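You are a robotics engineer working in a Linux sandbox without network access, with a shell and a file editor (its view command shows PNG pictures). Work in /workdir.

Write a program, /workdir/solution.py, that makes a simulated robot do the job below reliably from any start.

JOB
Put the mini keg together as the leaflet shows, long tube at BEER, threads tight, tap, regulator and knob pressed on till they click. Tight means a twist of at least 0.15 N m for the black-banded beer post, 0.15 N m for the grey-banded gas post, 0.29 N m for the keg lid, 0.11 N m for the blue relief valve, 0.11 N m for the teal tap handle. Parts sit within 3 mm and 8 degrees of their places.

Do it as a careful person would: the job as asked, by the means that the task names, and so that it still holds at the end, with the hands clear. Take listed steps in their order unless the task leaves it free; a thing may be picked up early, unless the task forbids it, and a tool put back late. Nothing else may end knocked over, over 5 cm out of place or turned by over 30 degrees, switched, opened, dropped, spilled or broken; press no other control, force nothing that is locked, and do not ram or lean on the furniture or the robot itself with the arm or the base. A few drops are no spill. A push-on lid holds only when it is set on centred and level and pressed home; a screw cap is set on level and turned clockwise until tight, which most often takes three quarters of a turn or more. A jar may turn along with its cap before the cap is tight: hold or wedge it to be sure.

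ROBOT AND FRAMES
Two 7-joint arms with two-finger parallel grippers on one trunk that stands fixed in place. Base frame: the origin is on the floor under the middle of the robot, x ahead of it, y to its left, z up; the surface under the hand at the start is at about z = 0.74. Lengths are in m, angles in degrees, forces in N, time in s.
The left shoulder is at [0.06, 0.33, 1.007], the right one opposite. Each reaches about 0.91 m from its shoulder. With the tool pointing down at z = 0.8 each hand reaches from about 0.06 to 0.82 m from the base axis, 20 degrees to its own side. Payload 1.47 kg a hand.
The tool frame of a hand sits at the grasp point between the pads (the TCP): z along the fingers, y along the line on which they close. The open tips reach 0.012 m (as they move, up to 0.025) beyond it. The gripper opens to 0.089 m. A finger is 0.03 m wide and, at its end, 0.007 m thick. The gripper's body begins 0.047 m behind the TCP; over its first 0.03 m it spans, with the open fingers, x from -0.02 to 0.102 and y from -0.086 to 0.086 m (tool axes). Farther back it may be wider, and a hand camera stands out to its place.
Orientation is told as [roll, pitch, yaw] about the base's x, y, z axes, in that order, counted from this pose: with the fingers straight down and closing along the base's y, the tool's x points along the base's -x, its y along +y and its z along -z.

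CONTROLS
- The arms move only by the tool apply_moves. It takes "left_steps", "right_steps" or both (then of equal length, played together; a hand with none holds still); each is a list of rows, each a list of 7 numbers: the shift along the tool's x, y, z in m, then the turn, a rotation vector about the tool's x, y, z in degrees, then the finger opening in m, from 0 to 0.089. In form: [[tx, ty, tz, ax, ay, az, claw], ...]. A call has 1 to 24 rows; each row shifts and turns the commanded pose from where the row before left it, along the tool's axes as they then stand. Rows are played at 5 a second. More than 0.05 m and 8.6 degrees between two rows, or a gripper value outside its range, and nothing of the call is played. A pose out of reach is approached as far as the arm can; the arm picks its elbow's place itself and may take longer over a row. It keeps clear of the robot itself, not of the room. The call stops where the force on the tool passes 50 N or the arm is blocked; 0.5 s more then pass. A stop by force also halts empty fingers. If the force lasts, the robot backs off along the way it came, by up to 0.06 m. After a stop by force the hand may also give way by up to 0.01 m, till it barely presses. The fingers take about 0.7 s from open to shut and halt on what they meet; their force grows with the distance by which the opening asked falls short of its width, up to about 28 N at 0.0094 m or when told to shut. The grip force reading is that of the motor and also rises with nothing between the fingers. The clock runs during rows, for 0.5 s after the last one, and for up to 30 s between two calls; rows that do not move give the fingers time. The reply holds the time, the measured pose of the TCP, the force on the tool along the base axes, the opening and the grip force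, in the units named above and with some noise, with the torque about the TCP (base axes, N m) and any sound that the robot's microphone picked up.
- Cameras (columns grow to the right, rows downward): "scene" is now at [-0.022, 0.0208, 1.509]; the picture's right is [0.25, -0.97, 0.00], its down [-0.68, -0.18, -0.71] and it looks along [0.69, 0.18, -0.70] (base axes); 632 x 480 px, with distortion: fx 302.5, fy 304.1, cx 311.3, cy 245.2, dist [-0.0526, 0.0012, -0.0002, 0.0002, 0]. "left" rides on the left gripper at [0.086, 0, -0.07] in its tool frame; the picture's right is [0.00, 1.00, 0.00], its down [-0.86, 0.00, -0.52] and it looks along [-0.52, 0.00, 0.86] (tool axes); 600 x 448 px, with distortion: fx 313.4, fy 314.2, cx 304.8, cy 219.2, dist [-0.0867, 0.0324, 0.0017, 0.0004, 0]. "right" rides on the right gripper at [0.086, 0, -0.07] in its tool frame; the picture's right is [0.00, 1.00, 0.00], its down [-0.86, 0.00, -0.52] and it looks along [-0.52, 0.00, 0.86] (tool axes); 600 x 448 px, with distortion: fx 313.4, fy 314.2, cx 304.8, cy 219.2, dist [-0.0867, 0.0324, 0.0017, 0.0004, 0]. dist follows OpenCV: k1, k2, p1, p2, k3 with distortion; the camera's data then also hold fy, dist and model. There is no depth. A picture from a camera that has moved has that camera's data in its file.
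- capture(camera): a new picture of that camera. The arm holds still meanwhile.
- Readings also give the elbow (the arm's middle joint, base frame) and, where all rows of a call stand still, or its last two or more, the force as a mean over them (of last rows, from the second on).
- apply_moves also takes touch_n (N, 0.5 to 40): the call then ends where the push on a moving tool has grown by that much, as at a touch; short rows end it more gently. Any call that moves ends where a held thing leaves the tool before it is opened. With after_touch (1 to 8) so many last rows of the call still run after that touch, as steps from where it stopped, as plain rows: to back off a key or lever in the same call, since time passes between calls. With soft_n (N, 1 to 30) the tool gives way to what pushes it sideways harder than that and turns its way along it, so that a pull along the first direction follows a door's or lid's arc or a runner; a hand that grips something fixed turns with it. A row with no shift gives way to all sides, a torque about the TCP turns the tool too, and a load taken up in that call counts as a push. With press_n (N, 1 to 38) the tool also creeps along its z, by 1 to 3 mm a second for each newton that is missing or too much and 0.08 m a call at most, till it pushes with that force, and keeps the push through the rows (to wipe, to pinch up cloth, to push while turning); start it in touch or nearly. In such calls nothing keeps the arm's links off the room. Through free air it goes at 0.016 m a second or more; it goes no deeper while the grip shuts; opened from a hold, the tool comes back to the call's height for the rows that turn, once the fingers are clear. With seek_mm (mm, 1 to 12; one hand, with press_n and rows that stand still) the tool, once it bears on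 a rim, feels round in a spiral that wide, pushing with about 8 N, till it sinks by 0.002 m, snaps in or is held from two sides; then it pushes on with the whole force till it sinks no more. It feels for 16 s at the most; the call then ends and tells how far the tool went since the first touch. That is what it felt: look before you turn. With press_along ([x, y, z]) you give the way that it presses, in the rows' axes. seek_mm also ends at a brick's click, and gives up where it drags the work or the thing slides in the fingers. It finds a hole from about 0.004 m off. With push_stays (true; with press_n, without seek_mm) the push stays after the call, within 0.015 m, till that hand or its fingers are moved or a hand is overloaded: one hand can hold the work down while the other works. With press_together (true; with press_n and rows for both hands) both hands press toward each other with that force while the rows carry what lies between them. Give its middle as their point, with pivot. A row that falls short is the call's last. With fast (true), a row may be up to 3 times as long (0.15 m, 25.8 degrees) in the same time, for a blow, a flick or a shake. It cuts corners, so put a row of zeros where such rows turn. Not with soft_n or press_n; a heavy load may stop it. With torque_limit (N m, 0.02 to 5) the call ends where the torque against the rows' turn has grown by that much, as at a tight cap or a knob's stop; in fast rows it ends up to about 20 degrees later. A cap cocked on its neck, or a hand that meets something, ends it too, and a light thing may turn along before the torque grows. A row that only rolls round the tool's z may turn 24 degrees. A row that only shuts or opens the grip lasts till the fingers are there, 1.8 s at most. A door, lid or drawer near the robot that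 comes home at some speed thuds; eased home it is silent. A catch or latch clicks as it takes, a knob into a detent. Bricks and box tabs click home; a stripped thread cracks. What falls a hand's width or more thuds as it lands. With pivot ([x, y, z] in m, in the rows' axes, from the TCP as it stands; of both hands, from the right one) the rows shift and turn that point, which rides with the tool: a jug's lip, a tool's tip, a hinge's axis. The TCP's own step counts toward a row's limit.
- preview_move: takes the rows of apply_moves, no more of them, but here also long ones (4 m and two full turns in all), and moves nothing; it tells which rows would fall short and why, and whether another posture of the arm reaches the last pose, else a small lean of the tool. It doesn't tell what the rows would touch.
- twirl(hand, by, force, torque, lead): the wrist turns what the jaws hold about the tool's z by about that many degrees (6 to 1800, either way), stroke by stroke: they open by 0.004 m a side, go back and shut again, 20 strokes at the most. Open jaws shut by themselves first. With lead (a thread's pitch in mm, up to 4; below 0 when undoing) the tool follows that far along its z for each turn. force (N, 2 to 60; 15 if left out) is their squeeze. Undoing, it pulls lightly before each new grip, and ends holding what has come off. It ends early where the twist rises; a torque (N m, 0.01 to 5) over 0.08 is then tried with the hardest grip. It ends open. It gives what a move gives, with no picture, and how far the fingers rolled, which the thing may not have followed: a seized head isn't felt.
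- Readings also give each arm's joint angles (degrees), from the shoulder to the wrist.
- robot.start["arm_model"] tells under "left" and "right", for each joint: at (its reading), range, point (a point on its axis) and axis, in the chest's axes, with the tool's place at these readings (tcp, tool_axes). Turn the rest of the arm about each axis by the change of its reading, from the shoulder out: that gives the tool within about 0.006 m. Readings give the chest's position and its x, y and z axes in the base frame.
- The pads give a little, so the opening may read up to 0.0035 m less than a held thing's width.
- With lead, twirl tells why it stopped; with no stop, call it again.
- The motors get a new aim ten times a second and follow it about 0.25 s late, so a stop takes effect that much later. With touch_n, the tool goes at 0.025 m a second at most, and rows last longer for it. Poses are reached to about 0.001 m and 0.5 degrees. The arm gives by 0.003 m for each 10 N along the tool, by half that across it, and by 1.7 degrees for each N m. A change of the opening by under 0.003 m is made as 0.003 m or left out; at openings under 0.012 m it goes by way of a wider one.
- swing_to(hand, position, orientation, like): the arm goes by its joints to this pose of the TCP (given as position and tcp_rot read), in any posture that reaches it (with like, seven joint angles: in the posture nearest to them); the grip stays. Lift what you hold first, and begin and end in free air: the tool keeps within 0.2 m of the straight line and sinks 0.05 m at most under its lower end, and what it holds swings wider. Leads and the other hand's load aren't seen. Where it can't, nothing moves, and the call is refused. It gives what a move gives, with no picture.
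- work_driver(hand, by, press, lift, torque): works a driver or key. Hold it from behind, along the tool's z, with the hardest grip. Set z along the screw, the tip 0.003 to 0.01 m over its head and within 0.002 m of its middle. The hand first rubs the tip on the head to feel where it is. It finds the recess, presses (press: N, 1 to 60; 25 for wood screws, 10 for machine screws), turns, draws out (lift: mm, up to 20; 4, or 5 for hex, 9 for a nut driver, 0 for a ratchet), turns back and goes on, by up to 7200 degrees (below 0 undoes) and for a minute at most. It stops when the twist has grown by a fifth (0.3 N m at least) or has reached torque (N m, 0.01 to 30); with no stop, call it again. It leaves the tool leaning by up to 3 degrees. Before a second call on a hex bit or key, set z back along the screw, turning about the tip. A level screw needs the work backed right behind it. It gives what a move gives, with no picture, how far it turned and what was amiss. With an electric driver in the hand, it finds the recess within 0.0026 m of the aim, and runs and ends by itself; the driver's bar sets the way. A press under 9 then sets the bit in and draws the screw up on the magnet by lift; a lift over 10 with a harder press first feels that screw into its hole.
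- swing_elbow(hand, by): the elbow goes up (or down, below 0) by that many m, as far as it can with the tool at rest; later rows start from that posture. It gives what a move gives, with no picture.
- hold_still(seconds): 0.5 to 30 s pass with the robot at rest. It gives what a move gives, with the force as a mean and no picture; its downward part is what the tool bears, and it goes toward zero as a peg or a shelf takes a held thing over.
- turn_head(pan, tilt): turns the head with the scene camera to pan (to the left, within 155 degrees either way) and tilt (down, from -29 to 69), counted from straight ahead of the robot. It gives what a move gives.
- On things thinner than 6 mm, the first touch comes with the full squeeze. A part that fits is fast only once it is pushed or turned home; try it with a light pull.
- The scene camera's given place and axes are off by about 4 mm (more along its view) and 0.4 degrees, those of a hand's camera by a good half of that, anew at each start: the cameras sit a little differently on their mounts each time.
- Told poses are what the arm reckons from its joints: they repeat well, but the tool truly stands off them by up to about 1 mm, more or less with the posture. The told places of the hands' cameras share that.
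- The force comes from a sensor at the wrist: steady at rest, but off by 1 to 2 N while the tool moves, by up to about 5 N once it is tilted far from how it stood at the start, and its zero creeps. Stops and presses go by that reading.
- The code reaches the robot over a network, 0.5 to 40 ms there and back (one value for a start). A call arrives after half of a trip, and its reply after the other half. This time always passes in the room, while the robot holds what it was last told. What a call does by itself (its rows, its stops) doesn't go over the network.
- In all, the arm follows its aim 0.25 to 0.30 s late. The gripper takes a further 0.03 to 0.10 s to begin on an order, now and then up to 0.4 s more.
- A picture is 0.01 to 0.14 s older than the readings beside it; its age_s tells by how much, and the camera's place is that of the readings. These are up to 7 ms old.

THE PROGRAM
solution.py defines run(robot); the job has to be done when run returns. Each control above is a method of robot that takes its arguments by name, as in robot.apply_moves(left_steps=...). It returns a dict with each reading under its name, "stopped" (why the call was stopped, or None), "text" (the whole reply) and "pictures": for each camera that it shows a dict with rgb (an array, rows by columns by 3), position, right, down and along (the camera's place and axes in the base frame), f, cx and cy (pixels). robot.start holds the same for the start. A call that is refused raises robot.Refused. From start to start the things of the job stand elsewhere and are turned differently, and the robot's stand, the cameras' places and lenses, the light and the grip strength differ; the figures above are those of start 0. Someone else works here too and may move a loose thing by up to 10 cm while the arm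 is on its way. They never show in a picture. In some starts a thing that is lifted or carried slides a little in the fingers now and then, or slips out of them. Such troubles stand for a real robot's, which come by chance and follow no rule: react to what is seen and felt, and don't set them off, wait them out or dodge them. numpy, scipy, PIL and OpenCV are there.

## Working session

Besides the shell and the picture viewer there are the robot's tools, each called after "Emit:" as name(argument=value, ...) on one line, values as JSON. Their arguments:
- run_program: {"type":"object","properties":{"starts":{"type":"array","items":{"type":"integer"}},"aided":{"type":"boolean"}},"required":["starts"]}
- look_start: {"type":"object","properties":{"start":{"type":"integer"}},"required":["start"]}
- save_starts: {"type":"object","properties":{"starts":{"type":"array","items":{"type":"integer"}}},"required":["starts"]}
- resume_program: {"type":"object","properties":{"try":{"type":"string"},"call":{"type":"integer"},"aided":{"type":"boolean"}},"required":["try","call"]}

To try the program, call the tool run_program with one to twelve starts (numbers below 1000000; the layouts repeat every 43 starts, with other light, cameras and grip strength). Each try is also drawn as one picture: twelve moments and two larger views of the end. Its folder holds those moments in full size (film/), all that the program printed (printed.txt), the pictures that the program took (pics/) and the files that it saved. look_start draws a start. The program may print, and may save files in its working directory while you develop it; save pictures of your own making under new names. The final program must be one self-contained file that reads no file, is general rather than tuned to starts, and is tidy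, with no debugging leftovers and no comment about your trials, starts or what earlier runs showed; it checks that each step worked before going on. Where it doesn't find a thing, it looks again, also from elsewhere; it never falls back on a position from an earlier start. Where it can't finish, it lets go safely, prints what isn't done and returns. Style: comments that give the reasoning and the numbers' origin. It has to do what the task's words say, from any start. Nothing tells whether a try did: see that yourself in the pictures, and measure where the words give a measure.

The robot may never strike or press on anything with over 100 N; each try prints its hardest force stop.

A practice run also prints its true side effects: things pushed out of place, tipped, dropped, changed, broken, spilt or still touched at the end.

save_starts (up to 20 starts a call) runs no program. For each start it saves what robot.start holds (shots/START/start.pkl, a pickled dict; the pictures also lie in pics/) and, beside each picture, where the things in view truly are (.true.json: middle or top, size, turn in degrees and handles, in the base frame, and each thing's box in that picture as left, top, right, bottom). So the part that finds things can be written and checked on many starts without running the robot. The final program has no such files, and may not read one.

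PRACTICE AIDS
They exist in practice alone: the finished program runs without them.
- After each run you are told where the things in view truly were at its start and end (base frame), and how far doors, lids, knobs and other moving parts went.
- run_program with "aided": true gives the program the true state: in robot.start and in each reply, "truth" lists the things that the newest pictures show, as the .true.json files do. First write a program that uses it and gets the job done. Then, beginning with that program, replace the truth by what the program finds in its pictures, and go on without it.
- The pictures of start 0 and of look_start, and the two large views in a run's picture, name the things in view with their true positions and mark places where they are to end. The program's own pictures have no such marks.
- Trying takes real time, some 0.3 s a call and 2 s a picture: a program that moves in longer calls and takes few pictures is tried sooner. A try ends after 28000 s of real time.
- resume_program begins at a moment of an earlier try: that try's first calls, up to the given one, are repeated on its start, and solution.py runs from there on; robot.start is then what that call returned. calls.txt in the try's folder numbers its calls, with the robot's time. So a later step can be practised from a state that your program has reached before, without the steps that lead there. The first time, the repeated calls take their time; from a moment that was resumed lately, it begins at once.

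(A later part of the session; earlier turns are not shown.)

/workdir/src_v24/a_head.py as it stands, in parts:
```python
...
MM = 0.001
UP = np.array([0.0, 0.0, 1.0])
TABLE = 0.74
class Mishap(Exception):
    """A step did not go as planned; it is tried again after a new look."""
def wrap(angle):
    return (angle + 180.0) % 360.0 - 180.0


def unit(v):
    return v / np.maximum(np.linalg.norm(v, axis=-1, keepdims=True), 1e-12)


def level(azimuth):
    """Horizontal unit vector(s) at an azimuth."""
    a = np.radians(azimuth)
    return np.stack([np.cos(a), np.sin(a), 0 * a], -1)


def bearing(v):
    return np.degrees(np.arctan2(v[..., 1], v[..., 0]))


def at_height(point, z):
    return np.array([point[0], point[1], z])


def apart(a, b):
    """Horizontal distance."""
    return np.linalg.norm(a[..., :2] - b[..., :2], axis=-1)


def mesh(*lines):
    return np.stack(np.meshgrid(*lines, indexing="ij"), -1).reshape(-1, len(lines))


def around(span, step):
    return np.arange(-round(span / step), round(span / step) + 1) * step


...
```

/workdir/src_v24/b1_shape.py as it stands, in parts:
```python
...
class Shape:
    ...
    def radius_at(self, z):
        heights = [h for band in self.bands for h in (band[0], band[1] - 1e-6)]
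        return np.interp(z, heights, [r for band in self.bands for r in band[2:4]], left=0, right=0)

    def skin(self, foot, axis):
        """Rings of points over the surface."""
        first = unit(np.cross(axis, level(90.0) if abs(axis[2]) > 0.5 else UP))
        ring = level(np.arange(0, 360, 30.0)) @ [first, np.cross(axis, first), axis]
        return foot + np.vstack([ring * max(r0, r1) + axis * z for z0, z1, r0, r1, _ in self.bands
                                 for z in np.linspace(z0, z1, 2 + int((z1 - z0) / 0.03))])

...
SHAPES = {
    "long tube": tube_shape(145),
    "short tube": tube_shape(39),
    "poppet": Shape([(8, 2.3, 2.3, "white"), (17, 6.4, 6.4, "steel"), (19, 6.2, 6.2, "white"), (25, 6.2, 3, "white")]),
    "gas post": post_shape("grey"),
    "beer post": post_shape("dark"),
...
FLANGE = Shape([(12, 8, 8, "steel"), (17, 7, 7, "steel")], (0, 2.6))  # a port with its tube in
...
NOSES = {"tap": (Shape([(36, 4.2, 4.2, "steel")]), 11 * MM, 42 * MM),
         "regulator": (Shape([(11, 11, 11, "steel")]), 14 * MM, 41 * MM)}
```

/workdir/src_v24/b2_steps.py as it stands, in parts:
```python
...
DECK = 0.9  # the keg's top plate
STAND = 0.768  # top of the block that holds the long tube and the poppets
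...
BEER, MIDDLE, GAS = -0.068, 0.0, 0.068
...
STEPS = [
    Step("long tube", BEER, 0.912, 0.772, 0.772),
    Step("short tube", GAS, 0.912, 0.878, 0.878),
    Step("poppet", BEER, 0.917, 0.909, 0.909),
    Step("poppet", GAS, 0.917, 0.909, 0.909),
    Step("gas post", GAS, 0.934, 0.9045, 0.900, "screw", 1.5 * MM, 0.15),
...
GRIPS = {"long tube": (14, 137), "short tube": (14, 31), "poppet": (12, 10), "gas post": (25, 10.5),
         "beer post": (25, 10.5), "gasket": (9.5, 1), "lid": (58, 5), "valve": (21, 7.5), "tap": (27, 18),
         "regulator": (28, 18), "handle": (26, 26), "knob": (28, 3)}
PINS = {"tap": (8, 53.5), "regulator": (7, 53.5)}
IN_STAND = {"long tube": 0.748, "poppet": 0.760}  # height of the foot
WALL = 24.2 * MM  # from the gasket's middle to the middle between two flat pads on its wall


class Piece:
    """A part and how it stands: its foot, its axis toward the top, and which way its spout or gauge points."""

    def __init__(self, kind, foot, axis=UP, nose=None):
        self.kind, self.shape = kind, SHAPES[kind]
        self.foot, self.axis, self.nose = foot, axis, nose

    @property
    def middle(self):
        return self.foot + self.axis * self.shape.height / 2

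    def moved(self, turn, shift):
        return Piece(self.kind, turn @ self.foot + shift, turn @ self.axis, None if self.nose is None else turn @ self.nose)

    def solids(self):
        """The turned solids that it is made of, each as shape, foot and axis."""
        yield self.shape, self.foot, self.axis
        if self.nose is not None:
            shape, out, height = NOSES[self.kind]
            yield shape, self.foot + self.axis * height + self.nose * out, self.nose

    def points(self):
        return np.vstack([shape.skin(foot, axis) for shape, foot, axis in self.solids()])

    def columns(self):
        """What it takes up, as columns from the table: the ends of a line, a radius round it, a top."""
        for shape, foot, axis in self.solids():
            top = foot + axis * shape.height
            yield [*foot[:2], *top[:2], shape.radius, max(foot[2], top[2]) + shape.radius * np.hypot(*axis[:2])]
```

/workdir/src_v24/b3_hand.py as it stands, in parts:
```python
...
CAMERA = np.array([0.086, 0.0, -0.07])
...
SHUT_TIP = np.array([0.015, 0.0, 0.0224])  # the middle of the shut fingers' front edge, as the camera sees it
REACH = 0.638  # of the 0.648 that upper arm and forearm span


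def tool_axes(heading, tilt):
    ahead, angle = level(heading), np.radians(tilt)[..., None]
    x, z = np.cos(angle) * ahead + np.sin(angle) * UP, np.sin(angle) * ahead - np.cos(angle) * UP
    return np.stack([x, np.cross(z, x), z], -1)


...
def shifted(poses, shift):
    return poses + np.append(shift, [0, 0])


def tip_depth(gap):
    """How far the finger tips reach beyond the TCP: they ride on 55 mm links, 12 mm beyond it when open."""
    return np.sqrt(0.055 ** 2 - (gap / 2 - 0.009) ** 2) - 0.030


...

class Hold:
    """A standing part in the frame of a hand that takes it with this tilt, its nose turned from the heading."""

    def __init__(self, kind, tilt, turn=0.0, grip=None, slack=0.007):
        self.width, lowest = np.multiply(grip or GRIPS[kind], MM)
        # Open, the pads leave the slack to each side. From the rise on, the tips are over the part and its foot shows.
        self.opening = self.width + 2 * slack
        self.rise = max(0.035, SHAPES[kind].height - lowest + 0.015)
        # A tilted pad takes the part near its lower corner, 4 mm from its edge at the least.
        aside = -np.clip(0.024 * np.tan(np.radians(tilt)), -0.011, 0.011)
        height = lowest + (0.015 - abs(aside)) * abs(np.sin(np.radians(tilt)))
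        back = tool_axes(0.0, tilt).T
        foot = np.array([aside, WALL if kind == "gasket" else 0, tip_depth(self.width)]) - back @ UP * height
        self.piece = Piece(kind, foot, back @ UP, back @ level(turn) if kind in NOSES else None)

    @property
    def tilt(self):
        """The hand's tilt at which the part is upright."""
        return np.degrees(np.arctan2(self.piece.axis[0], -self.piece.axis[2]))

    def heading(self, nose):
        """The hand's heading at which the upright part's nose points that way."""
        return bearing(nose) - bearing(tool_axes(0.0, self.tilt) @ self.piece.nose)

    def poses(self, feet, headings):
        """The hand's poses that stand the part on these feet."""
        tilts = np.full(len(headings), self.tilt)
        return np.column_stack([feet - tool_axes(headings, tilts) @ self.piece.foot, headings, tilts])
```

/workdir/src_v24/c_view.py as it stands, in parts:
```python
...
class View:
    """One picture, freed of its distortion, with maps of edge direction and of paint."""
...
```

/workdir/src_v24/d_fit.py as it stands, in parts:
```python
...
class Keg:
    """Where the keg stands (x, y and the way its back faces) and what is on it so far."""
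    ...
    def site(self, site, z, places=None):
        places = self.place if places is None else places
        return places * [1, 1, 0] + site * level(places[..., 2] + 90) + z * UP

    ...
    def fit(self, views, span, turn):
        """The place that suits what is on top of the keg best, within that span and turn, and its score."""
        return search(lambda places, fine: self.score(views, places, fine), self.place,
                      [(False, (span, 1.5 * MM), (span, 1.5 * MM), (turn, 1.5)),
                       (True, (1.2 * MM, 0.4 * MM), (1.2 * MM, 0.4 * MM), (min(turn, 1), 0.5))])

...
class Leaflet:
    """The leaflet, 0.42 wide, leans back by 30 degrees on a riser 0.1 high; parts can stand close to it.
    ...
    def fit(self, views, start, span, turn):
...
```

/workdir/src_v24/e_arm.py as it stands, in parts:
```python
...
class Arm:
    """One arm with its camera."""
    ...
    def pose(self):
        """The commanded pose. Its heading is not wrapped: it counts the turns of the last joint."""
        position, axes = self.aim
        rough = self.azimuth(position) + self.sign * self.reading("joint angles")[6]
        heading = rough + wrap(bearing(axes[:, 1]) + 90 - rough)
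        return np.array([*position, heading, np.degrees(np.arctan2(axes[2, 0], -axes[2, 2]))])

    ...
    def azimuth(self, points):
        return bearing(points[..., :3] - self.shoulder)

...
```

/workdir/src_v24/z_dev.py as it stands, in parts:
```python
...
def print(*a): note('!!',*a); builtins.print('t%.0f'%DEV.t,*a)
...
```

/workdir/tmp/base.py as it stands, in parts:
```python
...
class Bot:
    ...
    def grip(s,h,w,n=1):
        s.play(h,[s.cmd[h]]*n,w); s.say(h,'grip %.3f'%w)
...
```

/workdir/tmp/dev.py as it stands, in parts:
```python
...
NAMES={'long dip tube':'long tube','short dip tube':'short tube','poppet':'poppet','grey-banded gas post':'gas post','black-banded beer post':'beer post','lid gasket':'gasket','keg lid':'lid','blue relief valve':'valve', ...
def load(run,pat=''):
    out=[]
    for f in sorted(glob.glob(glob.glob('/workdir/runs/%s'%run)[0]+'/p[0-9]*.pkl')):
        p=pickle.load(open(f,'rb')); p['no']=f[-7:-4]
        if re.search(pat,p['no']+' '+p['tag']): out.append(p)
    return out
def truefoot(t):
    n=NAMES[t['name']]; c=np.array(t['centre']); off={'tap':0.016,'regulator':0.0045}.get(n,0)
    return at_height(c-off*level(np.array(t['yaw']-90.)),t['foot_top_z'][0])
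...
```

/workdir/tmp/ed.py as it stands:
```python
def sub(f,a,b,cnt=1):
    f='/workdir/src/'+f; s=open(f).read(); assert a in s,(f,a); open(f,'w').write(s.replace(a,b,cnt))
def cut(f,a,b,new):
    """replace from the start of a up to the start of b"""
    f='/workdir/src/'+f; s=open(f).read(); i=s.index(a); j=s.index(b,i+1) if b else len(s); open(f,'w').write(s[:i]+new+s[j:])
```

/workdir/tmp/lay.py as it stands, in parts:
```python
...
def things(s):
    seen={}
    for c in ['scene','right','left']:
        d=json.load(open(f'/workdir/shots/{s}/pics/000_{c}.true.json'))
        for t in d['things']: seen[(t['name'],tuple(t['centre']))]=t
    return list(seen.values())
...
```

```bash
cd /workdir; cat > tmp/e1.py <<'E'
exec(open('/workdir/tmp/ed.py').read())
# ---- shapes
sub('b1_shape.py','''    def skin(self, foot, axis):''','''    def foot_height(self, lean):
        """How high its foot is over the surface that it rests on, leaning that far from upright."""
        sine, cosine = abs(np.sin(np.radians(lean))), np.cos(np.radians(lean))
        return max(max(r0 * sine - z0 * cosine, r1 * sine - z1 * cosine) for z0, z1, r0, r1, _ in self.bands)

    def skin(self, foot, axis):''')
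# ---- pieces
cut('b2_steps.py','PINS = ','IN_STAND','''PINS = {"tap": (8, 53.5), "regulator": (7, 53.5)}
# A part that has fallen over: how far it then leans from upright, which follows from its outline, and its
# grip. The fingers have to clear the table as it lies and as it stands; the regulator is taken across its gauge.
LYING = {"long tube": (89, 14, 121), "short tube": (85, 14, 15), "poppet": (90, 12.5, -2), "gas post": (93, 25, 1.5),
         "beer post": (93, 25, 1.5), "lid": (90, 58, 1.5), "valve": (92, 21, 1.5), "tap": (98, 31.6, 1),
         "regulator": (93.5, 38.7, 15), "handle": (87, 25, 12), "knob": (90, 28, 1.5)}
TOPPLERS = ("long tube", "short tube", "poppet")  # too slender to be stood up on the table
''')
cut('b2_steps.py','class Piece:','    def moved','''def resting(kind, places, lean):
    """Feet, axes and noses of a part at rest. A place is the point of the surface under its middle and a heading;
    the part leans toward that heading, and its spout or gauge points to the left, down to the table if it lies."""
    shape, sine, cosine = SHAPES[kind], np.sin(np.radians(lean)), np.cos(np.radians(lean))
    ahead, left = level(places[..., 3]), level(places[..., 3] + 90)
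    feet = places[..., :3] - ahead * sine * shape.height / 2 + UP * shape.foot_height(lean)
    return feet, ahead * sine + UP * cosine, unit(left - 0.14 * abs(sine) * UP) if kind in NOSES else None


class Piece:
    """A part and how it stands: its foot, its axis toward the top, and which way its spout or gauge points."""

    def __init__(self, kind, foot, axis=UP, nose=None):
        self.kind, self.shape = kind, SHAPES[kind]
        self.foot, self.axis, self.nose = foot, axis, nose

    @classmethod
    def at(cls, kind, place, lean):
        return cls(kind, *resting(kind, place, lean))

    @property
    def middle(self):
        return self.foot + self.axis * self.shape.height / 2

    @property
    def upright(self):
        return self.axis[2] > 0.5

    @property
    def lying(self):
        return abs(self.axis[2]) <= 0.5

    @property
    def heading(self):
        return bearing(self.axis) if self.nose is None else bearing(self.nose) - 90

    @property
    def lean(self):
        return np.degrees(np.arctan2(self.axis @ level(self.heading), self.axis[2]))

    @property
    def place(self):
        return np.array([*self.middle[:2], self.foot[2] - self.shape.foot_height(self.lean), self.heading])

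''')
# ---- hold
cut('b3_hand.py','class Hold:',None,'''class Hold:
    """A part in the frame of a hand that takes it with this tilt. The part leans toward
    the hand's heading, and its spout or gauge is turned from that heading."""

    def __init__(self, kind, tilt, grip=None, turn=None, lean=0.0):
        shape, (self.width, self.lowest) = SHAPES[kind], np.multiply(grip or GRIPS[kind], MM)
        # Open, the pads leave 7 mm to each side. From the rise on, the tips are over the part and its foot shows.
        self.opening = self.width + 0.014
        self.rise = max(0.035, shape.height - self.lowest + 0.015)
        up, back = tool_axes(0.0, tilt).T @ UP, tool_axes(0.0, tilt + lean).T
        axis, nose = back @ UP, None if turn is None else back @ level(turn)
        if abs(axis @ up) > 0.5:
            # A tilted pad takes the part near its lower corner, 4 mm from its edge at the least.
            aside = -np.clip(0.024 * np.tan(np.radians(tilt)), -0.011, 0.011)
            height = self.lowest + (0.015 - abs(aside)) * abs(up[0]) - shape.foot_height(lean)
            foot = np.array([aside, WALL if self.width < 0.02 and shape.ring else 0, tip_depth(self.width)]) - up * height
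        else:
            tips = mesh([-0.015, 0.015], [0], [tip_depth(self.width)])
            offset = (shape.radius_at(self.lowest + 0.02) - self.width / 2) * nose[1] if kind == "regulator" else 0
            foot = np.linalg.solve([axis, up, [0, 1, 0]], [(tips @ axis).min() - self.lowest,
                                                           (tips @ up).min() - shape.radius / 6 + shape.foot_height(lean), offset])
        self.piece = Piece(kind, foot, axis, nose)

    @property
    def tilt(self):
        """The hand's tilt at which the part is upright."""
        return np.degrees(np.arctan2(self.piece.axis[0], -self.piece.axis[2]))

    def heading(self, nose):
        """The hand's heading at which the upright part's nose points that way."""
        return bearing(nose) - bearing(tool_axes(0.0, self.tilt) @ self.piece.nose)

    def poses(self, feet, headings, leans=0.0):
        """The hand's poses that put the part on these feet."""
        tilts = wrap(np.full(len(headings), self.tilt) - leans)
        return np.column_stack([feet - tool_axes(headings, tilts) @ self.piece.foot, headings, tilts])

    def choices(self, piece):
        """All poses of the hand in which the held part is where that one is."""
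        if piece.lying:
            return self.poses(piece.foot, piece.heading + np.array([0, 180.0]), piece.lean * np.array([1, -1]))
        headings = np.arange(0, 360, 7.5) if self.piece.nose is None else np.array([self.heading(piece.nose)])
        return self.poses(piece.foot, headings, piece.lean)
''')
sub('b3_hand.py','REACH = 0.638  # of the 0.648 that upper arm and forearm span\n','REACH = 0.638  # of the 0.648 that upper arm and forearm span\nTILTS = (-35.5, 65.5)  # beyond these the camera or the box on the back comes lower than the finger tips\n')
E
python3 tmp/e1.py
cat > src/f_plan.py <<'E'


# ---------------------------------------------------------------------------------------------- planning

WRIST = 165  # how far the heading may lie off the arm's own azimuth: the last joint has 175 either way
LEEWAY = 0.04  # how far from where it stood the keg may be slid: 5 cm would be out of place
Move = namedtuple("Move", "cost arm hold piece pick goal place")


class Room:
    """What stands on the table, and the choice of grips and poses among it."""

    def __init__(self, arms):
        self.arms = arms
        self.keg, self.leaflet = Keg(), Leaflet()
        self.loose = []  # the parts that are not on the keg yet
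        self.fixtures = []
        self.stand = []
        self.keg_home = None

    def fence(self):
        """Keeps the hands away from the neighbouring kits and their cards, half a metre to each side of the keg."""
        self.keg_home = self.keg.site(MIDDLE, TABLE)
        x, y = self.keg_home[:2]
        for side, card in ((-1, 0.54), (1, 0.6)):
            self.fixtures += [[x - 0.3, y + side * 0.68, x + 0.4, y + side * 0.68, 0.1, 0.95],
                              [x + 0.29, y + side * card, x + 0.29, y + side * 0.9, 0.09, 1.0]]

    def note_stand(self):
        """The stand shows by what is in it: the long tube at one end, a poppet at the other."""
        feet = np.array([piece.foot for piece in self.loose if TABLE + 0.005 < piece.foot[2] and piece.upright])
        if len(feet) > 1 and not self.stand:
            spans = apart(feet[:, None], feet)
            a, b = feet[list(np.unravel_index(spans.argmax(), spans.shape))]
            if 0.08 < spans.max() < 0.16:
                reach = unit(at_height(b - a, 0)) * (0.152 - spans.max())
                self.stand = [[*(a - reach)[:2], *(b + reach)[:2], 0.034, STAND]]

    def clearance(self, points, without=None, keg=True):
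        """For each set of points, the least distance to anything on the table but that part."""
        parts = [column for piece in self.loose if piece is not without for column in piece.columns()]
        columns = parts + (list(self.keg.columns()) if keg else []) + self.fixtures + self.stand
        return np.minimum(clearance(points, columns), self.leaflet.clearance(points))

    def costs(self, arm, poses, hold, rise, without=None):
        """How awkward each pose is for working on the held part there; infinite where it can't be done."""
        off_arm = abs(wrap(poses[:, 3] - arm.azimuth(poses)))
        stretch = np.maximum(arm.stretch(poses), arm.stretch(shifted(poses, rise * UP)))
        able = np.flatnonzero((off_arm <= WRIST) & (stretch <= REACH) & (TILTS[0] < poses[:, 4]) & (poses[:, 4] < TILTS[1]))
        costs = np.full(len(poses), np.inf)
        if len(able):
            sight = CAMERA + (hold.piece.middle - CAMERA) * np.linspace(0, 0.6, 6)[:, None]
            points = arm.points(poses[able], hold.opening, [sight])
            room = np.where(points[..., 2].min(1) > TABLE, self.clearance(points, without), 0)
            costs[able] = (np.where(room > 0.5 * MM, 3 * (1 - room.clip(0, 0.02) / 0.02) ** 2, np.inf)
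                           + (off_arm[able] / 170) ** 4 + 15 * (stretch[able] - 0.6).clip(0)
                           + 15 * (0.33 - stretch[able]).clip(0))
        return costs

    def best_pose(self, arm, hold, goal, rise, without=None, prefer=None):
        """The cost of the hand's best pose for the held part being where the goal is, and that pose."""
        poses = hold.choices(goal)
        costs = self.costs(arm, poses, hold, rise, without)
        if prefer == "room to turn":  # a screw's first stroke follows at once, clockwise
            free = np.isfinite(costs) & (wrap(poses[:, 3] - arm.azimuth(poses)) > 15 - WRIST)
            run = np.cumprod([np.roll(free, shift) for shift in range(24)], axis=0).sum(0)
            costs = costs + 2 * (1 - run / 24) ** 2
        elif prefer is not None:
            costs = costs + abs(wrap(poses[:, 3] - prefer)) / 300
        return costs.min(), poses[costs.argmin()]

    def handling(self, piece, grip):
        """The best arm, hold and pose to work on something where it is, with a hand that is nearly upright."""
        options = [(self.best_pose(arm, hold, piece, hold.rise), arm, hold) for arm in self.arms
                   for hold in (Hold(piece.kind, tilt, grip) for tilt in (0, 5, 10, 20))]
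        (cost, pose), arm, hold = min(options, key=lambda one: one[0][0] + one[2].tilt / 4 + 0.5 * one[1].parked)
        if np.isinf(cost):
            raise Mishap(f"there is no room for a hand at the {piece.kind}")
        return arm, hold, pose

    def holds(self, piece):
        """The ways to take the part, the plainest first, each with its cost."""
        kind, nosed = piece.kind, piece.nose is not None
        if piece.lying:  # standing it up takes a quarter turn of the hand, so it starts from far to one side
            for tilt in (0, -30, 60, -35, 65, 30, -25, 55):
                for way in (1, -1):
                    yield 1 + abs(tilt) / 60, Hold(kind, tilt, LYING[kind][1:], way * 90 if nosed else None, way * piece.lean)
        elif not piece.upright:
            for tilt in (60, -30):
                yield 2, Hold(kind, tilt, (GRIPS[kind][0], 2), lean=180)
        else:
            for tilt in (0, 5, -5, 10, -10, 15, 20, -20, 25, 30, -30, 35, 40, 45, 50, 55):
                for turn in (0, 180) if nosed else (None,) if kind != "gasket" or abs(tilt) <= 10 else ():
                    yield abs(tilt) / 15, Hold(kind, tilt, None, turn)
            # With the spout or gauge in the way of the fingers, the pin on top can be taken from any side.
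            for tilt in (0, 10, -10, 20, 30, 40, 50) if nosed else ():
                for turn in np.arange(0, 360, 15.0):
                    yield 3 + abs(tilt) / 15, Hold(kind, tilt, PINS[kind], turn)

    def goal(self, step, hold):
        """The part as it rests on its place; one that falls into it, as far down as the fingers can go with it."""
        height = step.rest if step.fixing else max(step.rest, step.entry + 1.5 * MM - hold.lowest)
        nose = level(self.keg.place[2] + 180) if step.kind in NOSES else None
        return Piece(step.kind, self.keg.site(step.site, height), UP, nose)

    def move(self, piece, target):
        """The best way to take the part to a target, which is its step or a stop on the table; None if there is none."""
        best, least = None, np.inf
        for cost, hold in self.holds(piece):
            goal, rise, prefer = target, 0.04, None
            if isinstance(target, Step):
                goal, prefer = self.goal(target, hold), "room to turn" if target.fixing == "screw" else None
                rise = target.entry + 0.015 - goal.foot[2]
            for arm in self.arms:
                total = cost + 0.3 * arm.parked
                if total < least:
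                    placing, place = self.best_pose(arm, hold, goal, rise, piece, prefer)
                    if total + placing < least:
                        picking, pick = self.best_pose(arm, hold, piece, hold.rise, piece, place[3])
                        if total + placing + picking < least:
                            least = total + placing + picking
                            best = Move(least, arm, hold, piece, pick, goal, place)
        return best

    def free_spots(self, piece):
        """Places on the table's near half, roomiest first, where a part can be put down."""
        spots = self.keg_home + mesh(np.arange(-0.17, 0.03, 0.02), around(0.3, 0.02), [0])
        room = self.clearance(spots[:, None] + 0.015 * UP, piece) - 0.1 * abs(spots[:, 1])
        room[apart(spots, piece.foot) < 0.05 * piece.upright] = -1
        found = []
        while len(found) < 5 and room.max() > piece.shape.radius:
            found.append(spots[room.argmax()])
            room[apart(spots, found[-1]) < 0.08] = -1
        return found

    def stops(self, piece, upright):
        """The part as it could be put down on its way: upright, or lying with its top toward a shoulder."""
        for spot in self.free_spots(piece):
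            if upright:
                for heading in np.arange(0, 360, 45.0) if piece.kind in NOSES else [0]:
                    yield Piece.at(piece.kind, np.append(spot, heading), 0)
            else:
                lean = piece.lean if piece.lying else LYING[piece.kind][0]
                for arm in self.arms:
                    for aside in (-25, 25):
                        yield Piece.at(piece.kind, np.append(spot, arm.azimuth(spot) + aside + 180 * (lean > 0)), lean)

    def plan(self, piece, step):
        """The next move for a part: onto the keg, or else to a stop from where that is easier. None if there is none."""
        best = self.move(piece, step) if piece.upright or piece.kind in TOPPLERS else None
        if best and best.cost < 9:
            return best
        least = best.cost if best else np.inf
        for upright in (True,) if piece.upright else (False,) if piece.kind in TOPPLERS else (True, False):
            for stop in self.stops(piece, upright):
                first = self.move(piece, stop)
                if first and first.cost + 3 < least:
                    second = self.move(stop, step if upright or piece.kind in TOPPLERS else Piece.at(piece.kind, stop.place, 0))
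                    total = first.cost + 3 + (second.cost if second else 20)
                    if total < least and (second or not piece.upright):
                        best, least = first, total
            if best:
                break
        return best

    def room_for(self, piece, step):
        """A place for the keg, within its leeway and with a free way there, at which a hand gets at the part."""
        start, best, least = self.keg.place, None, np.inf
        outline = self.keg.site(MIDDLE, TABLE + 0.005) + 0.102 * level(np.arange(0, 360, 5.0))
        gap = min(self.clearance(outline[None], keg=False)[0], 0.004)
        for way in level(np.arange(0, 360, 30.0)):
            shift = at_height(self.keg_home + LEEWAY * way - start, 0)
            if self.clearance(outline + shift * np.linspace(0.2, 1, 5)[:, None, None], keg=False).min() >= gap:
                self.keg.place = start + shift
                move = self.plan(piece, step)
                cost = move.cost + 5 * (move.goal.foot[2] < DECK - 0.1) if move else np.inf
                if cost < least:
                    best, least = shift, cost
        self.keg.place = start
        return best

    def swing(self, arm, hold, foot, through=None):
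        """The widest range of headings, highest first, over which the hand can turn the part on its axis."""
        headings = arm.azimuth(foot) + around(WRIST - 5, 10)
        free = np.isfinite(self.costs(arm, hold.poses(foot, headings), hold, 0.01))
        edges = np.flatnonzero(np.diff([0, *free, 0])).reshape(-1, 2)
        ranges = [(headings[end - 1], headings[first]) for first, end in edges]
        if through is not None:
            ranges = [(high, low) for high, low in ranges if low - 10 <= through <= high + 10] or [(through, through)]
        return max(ranges, key=lambda pair: pair[0] - pair[1], default=(0, 0))

    def turner(self, kind, foot, arm=None, hold=None):
        """The arm and the hold that turn a part on the keg in the fewest strokes, the present ones if they are nearly as good."""
        def cost(pair):
            high, low = self.swing(*pair, foot)
            return 360 / max(high - low - 40, 1) + abs(pair[1].tilt) / 4 + 0.6 * (pair[1] is not hold) + 0.6 * (pair[0] is not arm)
        fresh = [(other, Hold(kind, tilt)) for other in self.arms for tilt in (0, 5, 10, 15)]
        return min(fresh + ([(arm, hold)] if hold else []), key=cost)
E
cat > tmp/t36.py <<'E'
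exec(open('/workdir/tmp/dev.py').read())
sys.path.insert(0,'tmp'); from lay import things
class R: pass
def scene(st):
    T=things(st); k=[t for t in T if t['name']=='mini keg']
    r=R(); r.start=pickle.load(open('shots/%d/start.pkl'%st,'rb')); arms=[Arm(r,'right'),Arm(r,'left')]
    room=Room(arms); room.keg.place=np.array([*k[0]['centre'][:2],0.]); room.fence()
    f=room.leaflet.fit([View(r.start['pictures']['scene'])],room.keg.place+[0.215,0,0],0.064,12)
    for t in T:
        if t['name'] in NAMES:
            n=NAMES[t['name']]
            if not t['tilt']: room.loose.append(Piece(n,truefoot(t),UP,level(t['yaw']-90.) if n in NOSES else None))
    if st==21: room.loose.append(Piece('gas post',np.array([0.704,0.096,0.74]))); room.leaflet.place=np.array([0.7642,0.11,0.5])
    room.note_stand(); return room,f
def show(m): return '%s%.0f/%.1f'%(m.arm.side[0],m.hold.tilt,m.cost)+('p' if m.hold.width<0.009 else '')+('*' if m.goal.foot[2]<0.77 else '')
if __name__=='__main__':
  for st in map(int,sys.argv[1:]):
    room,f=scene(st); out=[]; t0=time.time()
    for step in STEPS:
        c=[p for p in room.loose if p.kind==step.kind]
        if c:
            m=room.plan(c[0],step)
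            if not m:
                s=room.room_for(c[0],step); out.append('!!%s %s shift %s'%(step.kind,(c[0].foot-room.keg.site(0,0))[:2],s))
                if s is not None: room.keg.place=room.keg.place+s; m=room.plan(c[0],step); out.append(show(m))
            elif m.cost>6 or m.goal.foot[2]<0.77: out.append(step.kind+':'+show(m))
            room.loose.remove(c[0])
        else: out.append('(no %s)'%step.kind)
        if step.kind!='gasket': room.keg.tops[step.site]=(FLANGE,DECK) if 'tube' in step.kind else (SHAPES[step.kind],step.home)
    print(st,'L%.2f%s'%(f,(room.leaflet.place-room.keg_home*[1,1,0]).round(3)),room.keg_home[:2],'%.0fs'%(time.time()-t0),' '.join(out))
E
python3 tmp/t36.py 21 13 3 25 1 28
```

```text
Still running in the background as job /tmp/bash_jobs.1000/e7e76c430a0e (pid 5704).
```

```bash
cd /workdir; cat /tmp/bash_jobs.1000/e7e76c430a0e/stdout; kill -- -$(cat /tmp/bash_jobs.1000/e7e76c430a0e/pid); cat > tmp/e2.py <<'E'
exec(open('/workdir/tmp/ed.py').read())
cut('f_plan.py','    def move(self','    def free_spots','''    def grips(self, piece):
        """The holds and arms that get at the part where it is, each with the least that a move with it costs."""
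        for cost, hold in self.holds(piece):
            for arm in self.arms:
                picking, _ = self.best_pose(arm, hold, piece, hold.rise, piece)
                if np.isfinite(picking):
                    yield cost + picking + 0.3 * arm.parked, arm, hold

    def move(self, piece, grips, target):
        """The best of these grips to take the part to a target, which is its step or a stop on the table; None if none does."""
        best = None
        for cost, arm, hold in grips:
            if best and cost >= best.cost:
                continue
            goal, rise, prefer = target, 0.04, None
            if isinstance(target, Step):
                goal, prefer = self.goal(target, hold), "room to turn" if target.fixing == "screw" else None
                rise = target.entry + 0.015 - goal.foot[2]
            placing, place = self.best_pose(arm, hold, goal, rise, piece, prefer)
            if cost + placing < (best.cost if best else np.inf):
                best = Move(cost + placing, arm, hold, piece, None, goal, place)
        return best and best._replace(pick=self.best_pose(best.arm, best.hold, piece, best.hold.rise, piece, best.place[3])[1])

''')
cut('f_plan.py','    def plan(self','    def swing','''    def plan(self, piece, step):
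        """The next move for a part: onto the keg, or else to a stop from where that is easier. None if there is none."""
        grips = sorted(self.grips(piece), key=lambda grip: grip[0])
        best = self.move(piece, grips, step) if piece.upright or piece.kind in TOPPLERS else None
        if best and best.cost < 9:
            return best
        for upright in (True,) if piece.upright else (False,) if piece.kind in TOPPLERS else (True, False):
            firsts = filter(None, (self.move(piece, grips, stop) for stop in self.stops(piece, upright)))
            for first in sorted(firsts, key=lambda move: move.cost)[:12]:
                stop = first.goal
                second = self.move(stop, self.grips(stop), step if upright or piece.kind in TOPPLERS else Piece.at(stop.kind, stop.place, 0))
                total = first.cost + 3 + (second.cost if second else 20)
                if total < (best.cost if best else np.inf) and (second or not piece.upright):
                    best = first._replace(cost=total)
                    if second and second.cost < 5:
                        break
            if best:
                return best
        return None

    def room_for(self, piece):
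        """The slide of the keg, within its leeway and over free table, after which a hand gets at the part best."""
        start, best, least = self.keg.place, None, np.inf
        outline = self.keg.site(MIDDLE, TABLE + 0.005) + 0.102 * level(np.arange(0, 360, 5.0))
        gap = min(self.clearance(outline[None], keg=False)[0], 0.004)
        for way in level(np.arange(0, 360, 30.0)):
            shift = at_height(self.keg_home + LEEWAY * way - start, 0)
            if self.clearance(outline + shift * np.linspace(0.2, 1, 5)[:, None, None], keg=False).min() >= gap:
                self.keg.place = start + shift
                cost = min((grip[0] for grip in self.grips(piece)), default=np.inf)
                if cost < least:
                    best, least = shift, cost
        self.keg.place = start
        return best

''')
E
python3 tmp/e2.py; sed -i 's/room.room_for(c\[0\],step)/room.room_for(c[0])/' tmp/t36.py; sed -i 's/out.append(show(m))/out.append(show(m) if m else "NONE")/' tmp/t36.py; timeout 500 python3 -u tmp/t36.py 21 13 3 25 1 28
```

```text
21 L0.41[0.214 0.01  0.5  ] [0.55 0.1 ] 46s !!gas post [ 0.154 -0.004] shift [-0.0346  0.02    0.    ] l-5/1.9
13 L0.45[0.223 0.057 2.   ] [0.6  0.05] 29s !!lid [ 0.157 -0.041] shift [-0.04  0.    0.  ] r20/3.6
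3 L0.37[ 0.21   0.037 -7.   ] [0.55 0.05] 219s !!tap [ 0.1442 -0.068 ] shift [-0.04  0.    0.  ] r10/4.9p
25 L0.16[ 0.219 -0.061  3.5  ] [0.55 0.  ] 282s !!regulator [ 0.2115 -0.2225] shift None
1 L0.41[ 0.257 -0.004 -1.5  ] [0.6  0.05] 5s beer post:r55/6.6
28 L0.31[ 0.203 -0.002  5.5  ] [ 0.55 -0.1 ] 5s (no valve)
21 L0.41[0.214 0.01  0.5  ] [0.55 0.1 ] 13s !!gas post [ 0.154 -0.004] shift [-0.0346  0.02    0.    ] l-5/1.5
13 L0.45[0.223 0.057 2.   ] [0.6  0.05] 8s !!lid [ 0.157 -0.041] shift [-0.04  0.    0.  ] r20/3.5
3 L0.37[ 0.21   0.037 -7.   ] [0.55 0.05] 12s !!tap [ 0.1442 -0.068 ] shift [-0.0346  0.02    0.    ] r10/4.5p
25 L0.16[ 0.219 -0.061  3.5  ] [0.55 0.  ] 10s !!regulator [ 0.2115 -0.2225] shift None
1 L0.41[ 0.257 -0.004 -1.5  ] [0.6  0.05] 6s beer post:r55/6.5
28 L0.31[ 0.203 -0.002  5.5  ] [ 0.55 -0.1 ] 8s (no valve)bash: kill: (-5704) - No such process
```

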